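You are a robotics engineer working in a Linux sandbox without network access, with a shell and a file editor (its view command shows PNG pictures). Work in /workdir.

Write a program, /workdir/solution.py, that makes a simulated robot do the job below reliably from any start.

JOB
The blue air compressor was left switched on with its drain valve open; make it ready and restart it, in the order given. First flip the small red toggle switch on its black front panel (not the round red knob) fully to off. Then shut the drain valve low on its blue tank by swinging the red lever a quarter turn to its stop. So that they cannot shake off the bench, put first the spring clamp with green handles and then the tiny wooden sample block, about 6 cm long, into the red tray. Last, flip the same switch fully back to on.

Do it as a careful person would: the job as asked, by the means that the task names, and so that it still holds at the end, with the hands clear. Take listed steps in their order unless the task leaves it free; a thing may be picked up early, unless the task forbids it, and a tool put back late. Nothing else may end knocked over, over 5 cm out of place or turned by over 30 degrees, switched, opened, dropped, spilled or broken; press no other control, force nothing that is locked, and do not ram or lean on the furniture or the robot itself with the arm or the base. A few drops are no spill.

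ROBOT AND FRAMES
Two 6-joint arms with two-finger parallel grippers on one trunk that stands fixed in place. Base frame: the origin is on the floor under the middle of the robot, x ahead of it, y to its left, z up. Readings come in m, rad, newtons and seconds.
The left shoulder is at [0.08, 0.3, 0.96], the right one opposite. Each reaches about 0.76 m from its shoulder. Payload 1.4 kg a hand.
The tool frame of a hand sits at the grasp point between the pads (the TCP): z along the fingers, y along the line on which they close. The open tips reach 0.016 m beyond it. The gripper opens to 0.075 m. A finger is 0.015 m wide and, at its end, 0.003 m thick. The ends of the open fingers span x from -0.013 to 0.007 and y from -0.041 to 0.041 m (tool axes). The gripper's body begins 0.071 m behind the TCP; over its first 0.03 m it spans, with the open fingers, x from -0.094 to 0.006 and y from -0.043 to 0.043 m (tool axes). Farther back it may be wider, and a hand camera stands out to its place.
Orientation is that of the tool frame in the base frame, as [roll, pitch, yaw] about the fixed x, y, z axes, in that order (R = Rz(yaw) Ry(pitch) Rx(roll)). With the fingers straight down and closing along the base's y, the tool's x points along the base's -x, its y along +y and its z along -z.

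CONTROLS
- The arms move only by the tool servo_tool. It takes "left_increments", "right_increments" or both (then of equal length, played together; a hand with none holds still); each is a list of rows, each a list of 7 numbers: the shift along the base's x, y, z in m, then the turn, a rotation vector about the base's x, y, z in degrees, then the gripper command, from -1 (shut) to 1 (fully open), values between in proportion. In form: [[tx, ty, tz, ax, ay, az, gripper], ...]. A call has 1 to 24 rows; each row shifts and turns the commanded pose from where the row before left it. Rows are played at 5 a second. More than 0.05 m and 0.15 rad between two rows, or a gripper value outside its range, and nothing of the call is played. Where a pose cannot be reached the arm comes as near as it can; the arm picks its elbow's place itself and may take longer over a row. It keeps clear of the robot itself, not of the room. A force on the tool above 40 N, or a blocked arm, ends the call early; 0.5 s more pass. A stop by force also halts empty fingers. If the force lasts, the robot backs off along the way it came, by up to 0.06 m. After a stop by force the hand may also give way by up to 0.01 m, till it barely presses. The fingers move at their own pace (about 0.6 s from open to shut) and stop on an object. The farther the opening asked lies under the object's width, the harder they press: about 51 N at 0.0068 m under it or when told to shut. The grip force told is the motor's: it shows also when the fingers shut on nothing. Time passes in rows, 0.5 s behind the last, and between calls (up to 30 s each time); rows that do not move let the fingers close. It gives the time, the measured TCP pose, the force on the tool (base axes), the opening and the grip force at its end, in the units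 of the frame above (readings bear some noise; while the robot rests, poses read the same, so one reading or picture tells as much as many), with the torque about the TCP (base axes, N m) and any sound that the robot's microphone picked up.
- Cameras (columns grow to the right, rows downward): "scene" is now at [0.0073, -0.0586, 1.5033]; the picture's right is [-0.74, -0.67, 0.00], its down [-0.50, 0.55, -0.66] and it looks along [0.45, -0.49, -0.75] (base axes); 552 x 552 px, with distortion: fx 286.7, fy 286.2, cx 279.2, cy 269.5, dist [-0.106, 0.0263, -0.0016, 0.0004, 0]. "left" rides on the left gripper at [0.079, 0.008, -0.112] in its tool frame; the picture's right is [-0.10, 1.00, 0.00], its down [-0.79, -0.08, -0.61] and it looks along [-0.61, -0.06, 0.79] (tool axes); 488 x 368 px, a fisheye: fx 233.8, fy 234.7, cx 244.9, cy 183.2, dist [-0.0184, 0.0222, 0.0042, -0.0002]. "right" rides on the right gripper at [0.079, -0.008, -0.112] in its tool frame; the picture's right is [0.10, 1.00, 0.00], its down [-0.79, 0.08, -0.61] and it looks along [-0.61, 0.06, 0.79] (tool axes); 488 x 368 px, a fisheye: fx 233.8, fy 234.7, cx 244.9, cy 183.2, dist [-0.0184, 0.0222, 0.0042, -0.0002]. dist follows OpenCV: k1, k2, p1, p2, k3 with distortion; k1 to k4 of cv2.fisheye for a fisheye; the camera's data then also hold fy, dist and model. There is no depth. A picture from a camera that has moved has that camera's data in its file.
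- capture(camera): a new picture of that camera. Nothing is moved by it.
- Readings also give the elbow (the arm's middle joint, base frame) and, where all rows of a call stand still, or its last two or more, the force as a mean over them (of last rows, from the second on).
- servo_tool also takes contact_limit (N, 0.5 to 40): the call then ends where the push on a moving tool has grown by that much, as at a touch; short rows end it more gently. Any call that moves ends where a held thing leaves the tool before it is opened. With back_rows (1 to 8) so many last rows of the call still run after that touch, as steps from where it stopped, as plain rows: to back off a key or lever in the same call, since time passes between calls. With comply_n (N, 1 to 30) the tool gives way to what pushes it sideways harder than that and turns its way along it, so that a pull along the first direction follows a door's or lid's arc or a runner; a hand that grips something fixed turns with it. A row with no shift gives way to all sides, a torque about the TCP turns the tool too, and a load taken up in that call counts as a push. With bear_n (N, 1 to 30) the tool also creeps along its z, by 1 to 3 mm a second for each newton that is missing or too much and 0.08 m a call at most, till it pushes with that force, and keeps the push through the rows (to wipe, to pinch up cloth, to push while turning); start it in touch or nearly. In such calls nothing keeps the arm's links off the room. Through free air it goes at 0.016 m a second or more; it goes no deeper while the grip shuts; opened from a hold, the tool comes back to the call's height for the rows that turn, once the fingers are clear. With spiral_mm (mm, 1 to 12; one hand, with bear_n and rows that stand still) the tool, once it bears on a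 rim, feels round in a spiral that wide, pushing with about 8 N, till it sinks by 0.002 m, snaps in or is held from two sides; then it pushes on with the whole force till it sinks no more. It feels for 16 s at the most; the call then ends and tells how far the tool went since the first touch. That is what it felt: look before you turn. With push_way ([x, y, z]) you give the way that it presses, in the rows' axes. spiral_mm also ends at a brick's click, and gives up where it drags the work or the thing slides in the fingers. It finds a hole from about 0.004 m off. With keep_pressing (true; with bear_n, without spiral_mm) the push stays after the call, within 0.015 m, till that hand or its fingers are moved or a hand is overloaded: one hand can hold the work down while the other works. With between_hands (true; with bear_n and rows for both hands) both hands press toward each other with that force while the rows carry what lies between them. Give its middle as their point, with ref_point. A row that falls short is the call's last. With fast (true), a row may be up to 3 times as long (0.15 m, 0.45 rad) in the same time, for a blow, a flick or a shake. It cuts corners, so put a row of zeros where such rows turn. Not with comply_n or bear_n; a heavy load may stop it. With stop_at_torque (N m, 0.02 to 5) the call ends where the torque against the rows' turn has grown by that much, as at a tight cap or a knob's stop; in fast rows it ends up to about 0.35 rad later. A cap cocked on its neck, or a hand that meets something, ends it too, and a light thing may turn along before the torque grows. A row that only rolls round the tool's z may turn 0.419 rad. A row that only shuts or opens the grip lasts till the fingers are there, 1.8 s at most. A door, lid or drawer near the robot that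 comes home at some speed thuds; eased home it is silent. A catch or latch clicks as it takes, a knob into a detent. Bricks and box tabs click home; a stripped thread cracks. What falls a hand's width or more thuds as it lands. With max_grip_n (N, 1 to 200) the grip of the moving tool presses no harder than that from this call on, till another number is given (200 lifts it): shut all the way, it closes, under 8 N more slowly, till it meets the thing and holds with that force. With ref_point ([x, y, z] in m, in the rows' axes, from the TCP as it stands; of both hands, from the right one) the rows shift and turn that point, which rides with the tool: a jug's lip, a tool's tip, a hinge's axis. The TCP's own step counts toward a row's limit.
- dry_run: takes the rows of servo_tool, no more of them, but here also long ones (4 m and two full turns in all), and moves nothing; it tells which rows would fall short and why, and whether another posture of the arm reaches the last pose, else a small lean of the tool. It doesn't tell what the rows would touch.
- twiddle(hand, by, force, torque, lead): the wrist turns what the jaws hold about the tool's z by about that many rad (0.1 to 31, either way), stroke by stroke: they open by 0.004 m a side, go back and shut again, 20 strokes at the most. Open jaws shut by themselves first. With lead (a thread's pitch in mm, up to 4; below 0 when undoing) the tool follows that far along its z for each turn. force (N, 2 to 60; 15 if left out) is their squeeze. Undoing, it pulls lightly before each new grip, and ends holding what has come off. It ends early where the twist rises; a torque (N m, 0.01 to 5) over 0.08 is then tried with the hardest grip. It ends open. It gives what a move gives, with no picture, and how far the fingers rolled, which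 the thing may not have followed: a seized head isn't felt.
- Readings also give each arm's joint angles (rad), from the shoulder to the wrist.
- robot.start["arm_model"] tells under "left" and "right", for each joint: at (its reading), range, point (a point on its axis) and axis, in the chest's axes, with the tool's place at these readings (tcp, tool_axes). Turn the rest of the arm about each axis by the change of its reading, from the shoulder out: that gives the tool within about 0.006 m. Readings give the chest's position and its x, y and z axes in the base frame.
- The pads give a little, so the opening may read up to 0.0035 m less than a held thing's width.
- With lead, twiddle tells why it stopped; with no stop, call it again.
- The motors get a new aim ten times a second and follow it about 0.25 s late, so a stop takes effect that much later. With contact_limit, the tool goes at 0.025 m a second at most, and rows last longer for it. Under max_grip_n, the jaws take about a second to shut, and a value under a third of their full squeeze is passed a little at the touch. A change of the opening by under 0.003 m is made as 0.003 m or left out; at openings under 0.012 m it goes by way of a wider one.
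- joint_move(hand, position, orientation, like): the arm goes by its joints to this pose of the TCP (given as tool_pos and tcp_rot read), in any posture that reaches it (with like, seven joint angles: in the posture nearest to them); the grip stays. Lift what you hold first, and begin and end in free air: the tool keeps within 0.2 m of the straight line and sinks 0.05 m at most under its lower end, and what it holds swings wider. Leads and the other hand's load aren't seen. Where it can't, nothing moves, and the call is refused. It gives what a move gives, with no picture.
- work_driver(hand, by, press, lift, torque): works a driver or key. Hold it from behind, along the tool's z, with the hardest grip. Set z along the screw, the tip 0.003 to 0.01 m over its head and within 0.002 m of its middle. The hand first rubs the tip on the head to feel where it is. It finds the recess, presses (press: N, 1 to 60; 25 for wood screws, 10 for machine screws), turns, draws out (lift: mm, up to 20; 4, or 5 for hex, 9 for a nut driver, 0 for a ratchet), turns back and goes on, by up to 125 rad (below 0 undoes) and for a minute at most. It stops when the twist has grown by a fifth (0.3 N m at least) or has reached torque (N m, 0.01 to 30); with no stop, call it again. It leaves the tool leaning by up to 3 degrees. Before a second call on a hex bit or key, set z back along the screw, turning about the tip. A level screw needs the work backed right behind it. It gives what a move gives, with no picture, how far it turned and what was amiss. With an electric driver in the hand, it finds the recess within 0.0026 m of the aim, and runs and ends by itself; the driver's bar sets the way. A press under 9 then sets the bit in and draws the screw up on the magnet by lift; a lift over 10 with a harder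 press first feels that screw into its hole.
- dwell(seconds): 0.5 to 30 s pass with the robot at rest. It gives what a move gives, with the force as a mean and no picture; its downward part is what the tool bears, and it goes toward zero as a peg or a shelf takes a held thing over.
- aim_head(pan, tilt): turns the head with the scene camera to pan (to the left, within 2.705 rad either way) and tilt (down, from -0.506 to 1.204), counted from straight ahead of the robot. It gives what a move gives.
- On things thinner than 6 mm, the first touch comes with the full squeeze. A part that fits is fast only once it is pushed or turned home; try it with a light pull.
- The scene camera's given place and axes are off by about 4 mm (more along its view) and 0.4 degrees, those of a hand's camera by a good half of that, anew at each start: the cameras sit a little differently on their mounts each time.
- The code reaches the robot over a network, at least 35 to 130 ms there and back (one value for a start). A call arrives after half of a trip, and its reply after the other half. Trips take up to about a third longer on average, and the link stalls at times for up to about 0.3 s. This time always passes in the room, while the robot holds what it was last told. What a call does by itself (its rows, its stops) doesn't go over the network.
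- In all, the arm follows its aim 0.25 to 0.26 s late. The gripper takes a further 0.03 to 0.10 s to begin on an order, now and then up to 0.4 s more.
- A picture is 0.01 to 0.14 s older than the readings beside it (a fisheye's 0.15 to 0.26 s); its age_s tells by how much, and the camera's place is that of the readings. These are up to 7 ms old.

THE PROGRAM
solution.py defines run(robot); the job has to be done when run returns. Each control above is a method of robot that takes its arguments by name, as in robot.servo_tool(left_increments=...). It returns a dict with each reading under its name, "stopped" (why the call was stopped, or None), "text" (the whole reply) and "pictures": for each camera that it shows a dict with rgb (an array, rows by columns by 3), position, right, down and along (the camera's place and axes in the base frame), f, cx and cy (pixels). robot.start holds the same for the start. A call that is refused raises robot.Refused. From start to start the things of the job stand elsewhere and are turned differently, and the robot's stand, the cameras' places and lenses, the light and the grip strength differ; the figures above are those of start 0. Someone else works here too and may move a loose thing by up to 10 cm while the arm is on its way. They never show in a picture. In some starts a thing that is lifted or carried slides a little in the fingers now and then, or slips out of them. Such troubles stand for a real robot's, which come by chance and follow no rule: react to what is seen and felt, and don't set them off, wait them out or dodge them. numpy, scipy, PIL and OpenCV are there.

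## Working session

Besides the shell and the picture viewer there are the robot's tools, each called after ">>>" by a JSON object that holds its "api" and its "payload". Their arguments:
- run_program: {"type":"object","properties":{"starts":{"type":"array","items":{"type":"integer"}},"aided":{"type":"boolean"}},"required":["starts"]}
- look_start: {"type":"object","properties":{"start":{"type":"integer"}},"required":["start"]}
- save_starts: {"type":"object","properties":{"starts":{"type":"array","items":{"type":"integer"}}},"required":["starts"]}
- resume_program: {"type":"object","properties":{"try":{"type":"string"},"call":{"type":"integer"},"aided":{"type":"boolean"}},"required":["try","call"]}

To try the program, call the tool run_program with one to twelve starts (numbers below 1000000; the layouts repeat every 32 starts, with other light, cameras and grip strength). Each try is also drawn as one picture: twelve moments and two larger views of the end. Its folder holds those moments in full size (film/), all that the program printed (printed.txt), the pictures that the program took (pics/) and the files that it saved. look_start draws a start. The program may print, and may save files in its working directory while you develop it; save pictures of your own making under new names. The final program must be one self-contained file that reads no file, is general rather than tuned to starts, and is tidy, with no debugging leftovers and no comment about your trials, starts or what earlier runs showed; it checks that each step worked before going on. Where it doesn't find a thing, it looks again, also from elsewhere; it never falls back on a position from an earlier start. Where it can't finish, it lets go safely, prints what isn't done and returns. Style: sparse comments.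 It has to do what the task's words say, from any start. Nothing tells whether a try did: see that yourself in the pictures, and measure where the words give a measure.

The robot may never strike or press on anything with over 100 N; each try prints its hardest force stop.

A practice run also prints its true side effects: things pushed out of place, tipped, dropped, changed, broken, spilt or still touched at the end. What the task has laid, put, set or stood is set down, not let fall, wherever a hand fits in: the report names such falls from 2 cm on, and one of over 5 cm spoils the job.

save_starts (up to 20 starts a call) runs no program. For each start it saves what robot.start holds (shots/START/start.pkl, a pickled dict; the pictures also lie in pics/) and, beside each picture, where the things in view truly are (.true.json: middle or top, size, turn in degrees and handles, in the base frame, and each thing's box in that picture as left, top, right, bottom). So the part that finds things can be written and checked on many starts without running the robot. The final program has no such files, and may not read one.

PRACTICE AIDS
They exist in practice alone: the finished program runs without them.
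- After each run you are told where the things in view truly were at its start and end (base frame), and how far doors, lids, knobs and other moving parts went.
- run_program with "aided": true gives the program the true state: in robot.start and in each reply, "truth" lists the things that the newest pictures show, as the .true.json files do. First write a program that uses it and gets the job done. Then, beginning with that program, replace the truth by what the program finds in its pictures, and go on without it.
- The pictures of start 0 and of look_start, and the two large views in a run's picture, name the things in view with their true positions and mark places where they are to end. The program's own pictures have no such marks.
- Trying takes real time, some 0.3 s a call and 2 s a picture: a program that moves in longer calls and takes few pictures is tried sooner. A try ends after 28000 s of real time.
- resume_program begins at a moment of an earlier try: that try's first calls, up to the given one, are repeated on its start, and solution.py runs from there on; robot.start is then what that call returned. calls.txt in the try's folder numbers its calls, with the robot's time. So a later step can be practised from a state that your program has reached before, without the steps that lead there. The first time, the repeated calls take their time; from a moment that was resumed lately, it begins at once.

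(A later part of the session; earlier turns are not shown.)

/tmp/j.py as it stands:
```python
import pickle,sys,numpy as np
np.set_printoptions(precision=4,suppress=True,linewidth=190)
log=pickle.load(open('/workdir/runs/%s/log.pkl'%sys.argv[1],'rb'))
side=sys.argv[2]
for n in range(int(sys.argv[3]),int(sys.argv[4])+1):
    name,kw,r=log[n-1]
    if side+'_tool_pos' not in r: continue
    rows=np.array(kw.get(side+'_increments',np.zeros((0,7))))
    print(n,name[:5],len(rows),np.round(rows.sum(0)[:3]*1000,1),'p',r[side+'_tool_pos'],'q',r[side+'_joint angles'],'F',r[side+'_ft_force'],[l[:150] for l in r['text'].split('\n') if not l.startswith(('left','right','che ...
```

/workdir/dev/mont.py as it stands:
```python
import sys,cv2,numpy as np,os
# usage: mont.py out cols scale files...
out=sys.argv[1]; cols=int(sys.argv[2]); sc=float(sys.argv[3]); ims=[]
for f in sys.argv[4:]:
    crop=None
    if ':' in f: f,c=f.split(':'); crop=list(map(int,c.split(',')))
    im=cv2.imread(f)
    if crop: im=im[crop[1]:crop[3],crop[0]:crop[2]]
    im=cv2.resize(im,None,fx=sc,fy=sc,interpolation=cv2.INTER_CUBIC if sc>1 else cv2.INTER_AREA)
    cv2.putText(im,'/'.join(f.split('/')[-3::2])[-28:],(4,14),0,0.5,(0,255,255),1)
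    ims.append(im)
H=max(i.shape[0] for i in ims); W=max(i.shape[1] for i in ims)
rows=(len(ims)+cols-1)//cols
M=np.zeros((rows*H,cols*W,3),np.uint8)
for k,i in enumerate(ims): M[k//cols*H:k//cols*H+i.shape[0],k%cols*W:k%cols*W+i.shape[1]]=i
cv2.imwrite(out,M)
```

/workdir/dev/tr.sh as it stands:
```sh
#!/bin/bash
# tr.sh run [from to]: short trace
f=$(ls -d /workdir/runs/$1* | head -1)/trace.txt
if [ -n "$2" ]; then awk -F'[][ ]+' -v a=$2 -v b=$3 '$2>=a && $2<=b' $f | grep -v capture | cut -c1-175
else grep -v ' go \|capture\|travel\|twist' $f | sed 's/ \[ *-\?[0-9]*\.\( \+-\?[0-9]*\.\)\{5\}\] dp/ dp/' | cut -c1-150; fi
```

```bash
cd /workdir; dev/tr.sh 028_start56 71 88 | cut -c1-160; echo;  dev/tr.sh 028_start87 86 98| cut -c1-160; echo; dev/tr.sh 028_start87 128 146| cut -c1-160; echo; dev/tr.sh 028_start109 116 149| cut -c1-160
```

```text
[ 71 122.2] panel left [  7.  -4. -12.  47.  25.  35.] dp [ 1.  0. -5.] angles [-25.4  70.2] true -24.0 70.3 [1.  1.  0.9 0.9 0.9 0.7 0.7] [1. 1.]
[ 71 122.2] stroke valve left from 70: cost 3.72 ypr [ -10.    8. -106.] sw 0 lead 56 turn 34 open 0.073 gaps [ 5. 12. 12.]
[ 71 122.2]  travel left 2 cost 1.04 margin 0.002
[ 72 124.3]   go l 0 [-0.8 -0.9 -0.3] 0.1 deg moved [  27.   32.   57. -175.  114.  -52.] lag [ 6. 18.  9. -8. 10. -7.]
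[ 74 125.4] panel left [  6.  -7. -11.  46.  22.  37.] dp [ 1. -1. -3.] angles [-25.7  69.9] true -24.0 70.3 [1.  1.  0.9 0.9 0.9 0.5 0.7] [1. 1.]
[ 75 126.7]   go l 0 [ 0.1 -1.   6.9] 1.4 deg moved [  14.  104. -194.   68.   12.   -3.] lag [ 7. 19. -4. 18. 11. -7.]
[ 76 127.7]   go l 1 [ 0.2 -0.7  6.7] 1.4 deg moved [ 1.  0.  1. -1.  1. -1.] lag [ 8. 19. 12. 40. 12. -5.]
[ 77 128.7]   go l 2 [ 0.2 -0.9  6.2] 1.2 deg moved [ 1. -1. -1.  7.  4. -0.] lag [ 8. 20. 15. 55.  9. -2.]
[ 78 129.7]   go l 3 [ 0.3 -0.6  6. ] 1.1 deg moved [-0. -0.  0.  0. -2.  4.] lag [ 9. 22. 18. 70. -7.  1.]
[ 78 129.7] BLOCKED
[ 81 131.7] panel left [ 6. -2. -7. 32. 27. 44.] dp [ 0. -1. -5.] angles [-27.5  69.3] true -24.0 70.3 [1.  1.  0.9 0.6 0.9 0.8 0.5] [1. 1.]
[ 82 133.0]   go l 0 [ 0.1 -0.4  3.2] 0.2 deg moved [ -0.  22. -63.  74. -16. -12.] lag [ 2. 25. -0. 16. -4. -3.]
[ 83 133.9]   go l 0 [-0.1 -1.2  4.1] 0.3 deg moved [  3.  26. -45.  10.   7.   3.] lag [ 7. 29.  2. 19.  7.  2.]
[ 84 134.9]   go l 1 [1.  1.3 5. ] 0.9 deg moved [  3.   2.   3. -17.  -1.   1.] lag [ 5. 31. 11.  4. -6.  1.]
[ 85 135.9]   go l 2 [-0.4 -1.7  5.4] 1.0 deg moved [-5.  1. -1. -3. -2.  1.] lag [-1. 31. 14. 36. -5. -1.]
[ 86 136.8]   go l 3 [1.2 1.1 4.7] 1.0 deg moved [ 4.  2. -2.  1. -2.  1.] lag [ 4. 30. 18. 50. -2. -7.]
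[ 86 136.8] BLOCKED
[ 88 139.8]   go l 0 [-0.3  0.4 -2.3] 0.7 deg moved [ -15. -130.  246. -106.  -10.    1.] lag [ -5. -18.   7.  -9. -13.  -8.]
[ 88 139.8] stroke valve left from 69: cost 3.93 ypr [ -10.    8. -100.] sw 0 lead 61 turn 17 open 0.073 gaps [ 5. 16. 20.]

[ 86 120.2] panel left [-1.  0.  6. 45.  9. 63.] dp [ -4.  -1. -17.] angles [-27.6  11.1] true -24.0 12.6 [0.9 1.  0.9 0.9 0.9 0.8 0.6] [1. 1.]
[ 87 121.5]   go l 0 [ 2.1 -0.3 -1.1] 0.3 deg moved [  11.  119. -197.   84.    9.    2.] lag [ 5.  6. 11.  4.  6.  3.]
[ 89 122.5] panel left [-2. -1.  5. 53.  5. 57.] dp [ -4.  -1. -17.] angles [-26.5  11.7] true -24.0 12.6 [0.9 1.  1.  0.5 0.8 0.7 0.6] [1. 1.]
[ 90 123.8]   go l 0 [-1.  -0.1 -2.1] 0.4 deg moved [  3.  14. -24.  16.   8.   7.] lag [ 6. 14. -4.  2.  8.  2.]
[ 91 124.7]   go l 0 [0.4 1.5 0.3] 0.2 deg moved [  5.  25. -50.  21.   3.  -4.] lag [ 4. 17. -6.  1.  8. -2.]
[ 92 126.9]   go l 0 [-0.1 -0.6  4.9] 0.9 deg moved [   6.  118. -224.   88.   13.    7.] lag [ 4. 20. -8. 15.  3.  1.]
[ 93 127.9]   go l 0 [ 0.1 -0.6  5.1] 0.8 deg moved [-1.  0. -3.  5. -3. -2.] lag [ 4. 23. -6. 23. -5. -4.]
[ 94 128.8]   go l 1 [ 0.2 -0.5  4.9] 0.9 deg moved [ 1.  1.  1. -4.  2. -1.] lag [  3.  24.  12.  36. -10.  -4.]
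[ 95 129.8]   go l 2 [ 0.2 -0.6  4.1] 0.8 deg moved [-1.  1. -0.  0. -5. -1.] lag [  4.  24.  14.  48. -10.  -3.]
[ 96 130.8]   go l 3 [ 0.4 -0.5  4.1] 0.8 deg moved [ 0.  1. -2.  1.  0.  0.] lag [  4.  24.  18.  59. -10.  -1.]
[ 96 130.8] BLOCKED
[ 98 133.7]   go l 0 [ 0.1  2.2 -5.3] 1.3 deg moved [  -8. -169.  317. -125.   -8.   -0.] lag [ -6. -16.   7. -14. -10.  -5.]
[ 98 133.7] stroke valve left from 12: cost 2.32 ypr [ -15.   12. -100.] sw 0 lead 5 turn 17 open 0.067 gaps [ 3. 13. 13.]

[128 184.5] look clamp right 1.11 []  marks 5 [ 15. -18.  -5.   4.  -6. -50.] dp [-4.  6. 11.] change [-2.  7. -0.] off 0 7 0
[128 184.5] spot timber [0. 0. 0. 0.] 
[128 184.5]  travel right 3 cost 0.28 margin 0.003
[129 188.1]   go r 0 [-1.1 -0.5 -0.4] 0.2 deg moved [  29.  314. -317.  138.   33.   89.] lag [  2.  25. -31.  18.   2.   4.]
[131 189.2] look clamp right 1.12 []  marks 5 [ 17. -12.   7. -25.   8. -41.] dp [0. 9. 7.] change [ 4.  2. -1.] off 5 9 -0
[131 189.2] spot timber [0. 0. 0. 0.] 
[132 191.9]   go r 0 [-1.8 -1.4 -4.7] 0.8 deg moved [  -6.  143. -242.  196.  -14.    3.] lag [ -4.  23. -43.  16.  -4.   2.]
[133 192.8]   go r 1 [1.3 1.2 3.2] 0.4 deg moved [  0.  25. -76.  30.   0.  -1.] lag [ -3.  -2.  16. -13.  -3.  -5.]
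[134 193.9]   go r 2 [-0.9 -0.6 -5.1] 0.7 deg moved [  0. -19.  67. -30.   2.   1.] lag [ -4. -20.   9. -11.  -3.  -7.]
[135 194.9]   go r 3 [2.5 2.1 9.9] 1.6 deg moved [ -0. -17. -19.  -3.  -1.  -5.] lag [-4. -8.  6. -6. -2. -5.]
[136 195.9]   go r 4 [ 1.6 -0.3  2.3] 0.4 deg moved [ -4.  30. -33.  27.  -4.   4.] lag [  0. -10.  53. -23.   3.   1.]
[137 197.1]   go r 0 [-2.6 -1.9  7.2] 0.4 deg moved [   4.  -79.  235. -159.    6.    0.] lag [ 4. 28.  3. -6.  4. -1.]
[138 198.0]   go r 0 [-5.1 -3.8  1.7] 0.8 deg moved [-0.  9. -1. 12. -2. -5.] lag [  3.  58. -46.  -1.   5.  -1.]
[139 199.0]   go r 1 [-5.  -3.4  1.5] 1.6 deg moved [  1.  44. -87.  58.   2.   0.] lag [  2.  45.  -8. -54.   4.   5.]
[140 200.2]   go r 2 [-3.4 -2.7  2.2] 0.8 deg moved [ -1. -21.  41. -35.  -1.   2.] lag [  2.  16.   2. -72.   4.   5.]
[141 201.2]   go r 3 [-3.4 -2.5  1.7] 1.0 deg moved [  0.  10. -19.  12.  -0.   1.] lag [   1.   35.   18. -102.    5.    5.]
[142 202.3]   go r 4 [6.1 5.  2.9] 1.9 deg moved [  1.  -0.   8. -58.   3.   3.] lag [  1.   9.  25. -73.   2.   2.]
[143 203.8] gripped clamp 0.0449 [13. 11.  2.] [-4.  -2.4  0.5]
[144 205.8]   go r 0 [  2.2   1.3 -22.4] 2.2 deg moved [  -2. -126.  -20.    8.   -3.    2.] lag [  2. -43.  32. -27.   4.   0.]
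[144 205.8] lifted clamp 0.0449
[144 205.8] berth [0.022 0.    3.403] 1.22
[144 205.8]  travel right 3 cost 0.11 margin 0.018
[145 211.3]   go r 0 [  1.6  -6.1 -25.2] 2.8 deg moved [ -531.  -124.   163.   329.  -434. -1253.] lag [  6.   4. -10.  -9. -10.  -2.]

[118 201.1] spot tray [0.98 0.   0.   0.  ] off -0 -3 -0
[118 201.1] spot clamp [0. 0. 0. 0.] 
[118 201.1] spot block [1. 1. 1. 1.] off -0 -2 -0
[118 201.1] carry block right cost 2.39 pick 2.36 lay 0.03 (best 0.00) lean -24 tilt 0 width 0.059  
[118 201.1]  travel right 3 cost 0.09 margin 0.030
[119 234.8]   go r 0 [-0.1  0.8 -1.5] 0.3 deg moved [955. 341.  33. 244. 109. 683.] lag [5. 8. 4. 8. 6. 4.]
[121 235.9] look block right 1.15 []  marks 6 [ -2.  -6.  18.   0.   6. -31.] dp [-4. -4. -6.] change [ 0. -1.  0.] off -0 -3 -0
[121 235.9]  travel right 2 cost 0.68 margin 0.000
[122 237.9]   go r 0 [-2.9  1.7 -3.2] 0.7 deg moved [ -46.  276. -111.   22.  -12.  -42.] lag [ -8.   6.  -2.   3.  -8. -10.]
[123 238.9]   go r 1 [ 1.4 -0.7  2.6] 0.7 deg moved [ -9.  -9.  -5. -11.  -4. -12.] lag [ -6. -14.  -2.  -9.  -8.  -4.]
[125 240.1] look block right 1.15 []  marks 6 [ -2.   4.   7.   7.   5. -28.] dp [-3. -4. -5.] change [ 0.  0. -0.] off 0 -3 -0
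[126 241.6]   go r 0 [-0.5  1.3 -0.3] 0.2 deg moved [  6.  82. -62.  96.   4.   7.] lag [ 1.  6. -2.  1. -0.  2.]
[127 242.9]   go r 0 [ 0.7 -1.4  0.6] 0.5 deg moved [  -8.   19.   79. -106.   -2.   -0.] lag [-1. 12.  3. -3.  1.  2.]
[128 243.9]   go r 0 [-1.7 -0.1 -3.6] 0.5 deg moved [ 6. 10. -0.  6.  2.  1.] lag [ 1.  8. -7.  4.  0.  1.]
[129 244.9]   go r 1 [-0.6 -0.1  1. ] 0.1 deg moved [-1. -9. -6.  5. -2.  0.] lag [  1. -12.  -9.   2.   1.  -0.]
[130 246.4] gripped block 0.0 [4. 1. 7.] [ 0.7 -0.1 -0.7]
[132 249.0]   go r 0 [-0.4 -0.7  1.8] 0.1 deg moved [  -3. -274.   -4.    6.   -4.   -2.] lag [  3. -11.  10.  -8.  -1.  -1.]
[132 249.0]  travel right 3 cost 0.09 margin 0.030
[133 253.0]   go r 0 [-0.9  2.2  1.8] 0.2 deg moved [-894. -427.   83. -263.  -83. -626.] lag [ -9.  -6.  11. -13. -10.  -7.]
[136 255.3] spot tray [0.98 0.   0.   0.  ] off 0 -2 -1
[136 255.3] spot clamp [0. 0. 0. 0.] 
[136 255.3] spot block [1. 1. 1. 1.] off -0 -2 -2
[136 255.3] carry block right cost 4.03 pick 3.92 lay 0.10 (best 0.00) lean -24 tilt 0 width 0.059  
[136 255.3]  travel right 3 cost 0.10 margin 0.032
[137 289.3]   go r 0 [ 0.7 -0.2 -0.5] 0.3 deg moved [ 985.  501. -130.  269.  130.  732.] lag [ 4. 10. -4.  7.  3.  3.]
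[139 290.4] look block right 1.15 []  marks 6 [ -4.  -2.  13.   5.   6. -27.] dp [-3. -5. -5.] change [1. 0. 2.] off 1 -2 0
[139 290.4]  travel right 4 cost 0.88 margin 0.000
[140 296.0]   go r 0 [-2.   3.  -1.3] 0.6 deg moved [  7. 170. -17.  12. -18. -36.] lag [-4.  5.  5. -0. -3. -7.]
[142 297.1] look block right 1.15 []  marks 6 [ -1.   4.   7.   7.  10. -26.] dp [-3. -4. -5.] change [-0.  0.  1.] off 0 -2 1
[143 298.5]   go r 0 [-1.   0.5 -1.9] 0.3 deg moved [-10.  74. -60.  86.  -7. -12.] lag [-5.  6. -1.  2. -1. -7.]
[144 299.6]   go r 1 [-0.3  0.4  1.5] 0.2 deg moved [ -0.  -1. -12.  12.   1.  -1.] lag [ -6. -14.   7.  -8.   2.  -5.]
[145 300.8]   go r 0 [ 1.4 -0.2  2.6] 0.2 deg moved [ -2.  26.  64. -90.   3.  -0.] lag [ -6.   4.  24. -23.   0.  -3.]
[146 301.8]   go r 0 [ 0.1 -0.4 -2.2] 0.1 deg moved [  1.  -1.  22. -23.   0.   2.] lag [ -5. -16.  18. -16.  -2.  -3.]
[147 302.9]   go r 1 [ 0.4 -0.6 -0.4] 0.2 deg moved [-1. -5.  0. -0. -2. -2.] lag [ -4. -13.  -1.   3.  -2.  -1.]
[148 304.4] gripped block 0.0598 [-1. -1.  1.] [-1.2  0.1 -0.7]
[149 306.4]   go r 0 [ 1.2 -1.  -0.2] 0.2 deg moved [  -3. -258.   -4.    2.   -0.   -4.] lag [ -1. -17.   8. -11.   0.   2.]
[149 306.4] lifted block 0.0598
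[149 306.4] berth [-0.03   0.045  0.   ] 0.10
[149 306.4]  travel right 2 cost 0.45 margin 0.017
```

```bash
cd /workdir; python /tmp/j.py 028_start109 right 126 131; python /tmp/j.py 028_start109 right 145 149; grep -n "width" runs/028_start109/calls.txt | head -2; cd dev; python mont.py /tmp/a.png 2 1.4 ../runs/028_start109/fit_125_block.jpg ../runs/028_start109/fit_142_block.jpg ../runs/028_start56/fit_074_panel.jpg ../runs/028_start56/fit_081_panel.jpg
```

```text
126 servo 2 [ -8.6   1.3 -27. ] p [0.4323, -0.1811, 0.9364] q [0.276, 0.175, 0.0, 1.845, 0.654, 1.655, 0.654] F [-6.3, -2.2, -1.9] []
127 servo 3 [  0.6  -3.7 -27.7] p [0.4337, -0.1837, 0.9122] q [0.269, 0.192, 0.0, 1.923, 0.55, 1.655, 0.654] F [-0.1, 0.3, 1.6] []
128 servo 2 [-0.8  2.7  0.3] p [0.4313, -0.1824, 0.908] q [0.274, 0.204, 0.0, 1.922, 0.557, 1.656, 0.656] F [-2.9, -1.5, 0.0] []
129 servo 2 [ 2.7  0.4 12.5] p [0.4324, -0.1824, 0.9126] q [0.272, 0.195, 0.0, 1.916, 0.56, 1.655, 0.656] F [-1.1, -0.9, -2.2] []
130 servo 1 [0. 0. 0.] p [0.4367, -0.1818, 0.9189] q [0.272, 0.188, 0.0, 1.904, 0.562, 1.656, 0.658] F [0.7, -0.1, -0.7] []
131 servo 1 [0. 0. 0.] p [0.4361, -0.1818, 0.9188] q [0.274, 0.188, 0.0, 1.904, 0.564, 1.658, 0.658] F [0.0, 0.1, -1.1] []
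145 servo 3 [ -0.3  -0.6 -34.6] p [0.4386, -0.1478, 0.9141] q [0.358, 0.26, 0.0, 1.827, 0.595, 1.681, 0.716] F [0.2, 1.2, 2.5] []
146 servo 2 [-0.6  0.4  3.7] p [0.4373, -0.148, 0.9093] q [0.358, 0.258, 0.0, 1.85, 0.574, 1.682, 0.716] F [2.8, 1.4, 0.9] []
147 servo 2 [1.4 0.9 5.9] p [0.4376, -0.1482, 0.9111] q [0.356, 0.255, 0.0, 1.848, 0.576, 1.679, 0.714] F [1.0, 1.0, -1.4] []
148 servo 1 [0. 0. 0.] p [0.4364, -0.1482, 0.9124] q [0.356, 0.253, 0.0, 1.845, 0.586, 1.677, 0.714] F [-1.2, 0.1, -0.7] []
149 servo 7 [ -1.9  -0.7 102.2] p [0.4368, -0.1495, 1.0138] q [0.353, -0.005, 0.0, 1.84, 0.586, 1.677, 0.71] F [3.3, 1.3, 0.3] []
```

View /tmp/a.png

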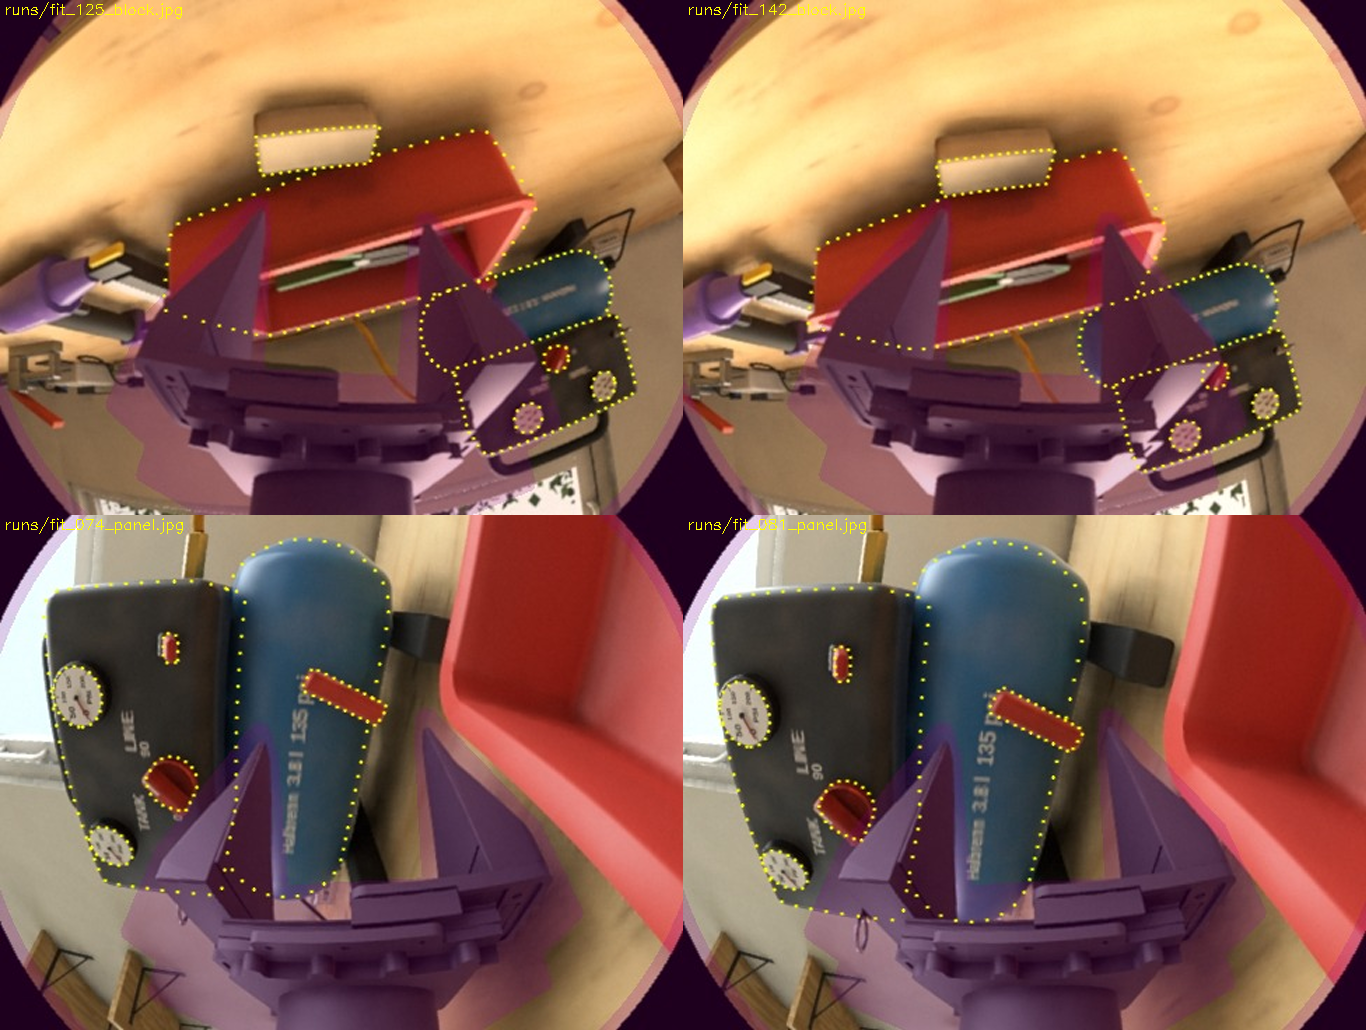

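```bash
cd /workdir && ls && ls dev dev/parts && wc -l dev/parts/*
```

```text
dev
pics
runs
shots
solution.py
start0
dev:
ba.py
ba2.py
ba3.py
ba4.py
blk.py
build.py
cam.py
e1.py
e2.py
e3.py
e4.py
e5.py
ed.py
exp2.py
exp3.py
exp4.py
exp5.py
exp6.py
exp_drop.py
exp_relay.py
exp_resync.py
exp_slip.py
front.py
grip.py
harness.py
kin.py
lib.py
mont.py
parts
parts_v20
parts_v22
parts_v23
parts_v24
parts_v25
r27.sh
r41.sh
sheet.py
t10.py
t11.py
t12.py
t13.py
t14.py
t15.py
t16.py
t17.py
t18.py
t19.py
t2.py
t20.py
t21.py
t22.py
t23.py
t24.py
t25.py
t26.py
t27.py
t28.py
t29.py
t3.py
t30.py
t31.py
t32.py
t33.py
t34.py
t35.py
t36.py
t4.py
t40.py
t41.py
t42.py
t43.py
t44.py
t45.py
t46.py
t47.py
t48.py
t49.py
t5.py
t50.py
t51.py
t52.py
t53.py
t54.py
t55.py
t56.py
t57.py
t58.py
t59.py
t6.py
t60.py
t61.py
t7.py
t8.py
t9.py
t_kin.py
tab.py
tab2.py
tr.sh

dev/parts:
00_head.py
10_kin.py
20_shapes.py
30_vision.py
40_room.py
50_arm.py
60_world.py
70_controls.py
80_carry.py
90_run.py
   16 dev/parts/00_head.py
   75 dev/parts/10_kin.py
  134 dev/parts/20_shapes.py
  316 dev/parts/30_vision.py
   79 dev/parts/40_room.py
  238 dev/parts/50_arm.py
  265 dev/parts/60_world.py
  145 dev/parts/70_controls.py
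  343 dev/parts/80_carry.py
   28 dev/parts/90_run.py
 1639 total
```

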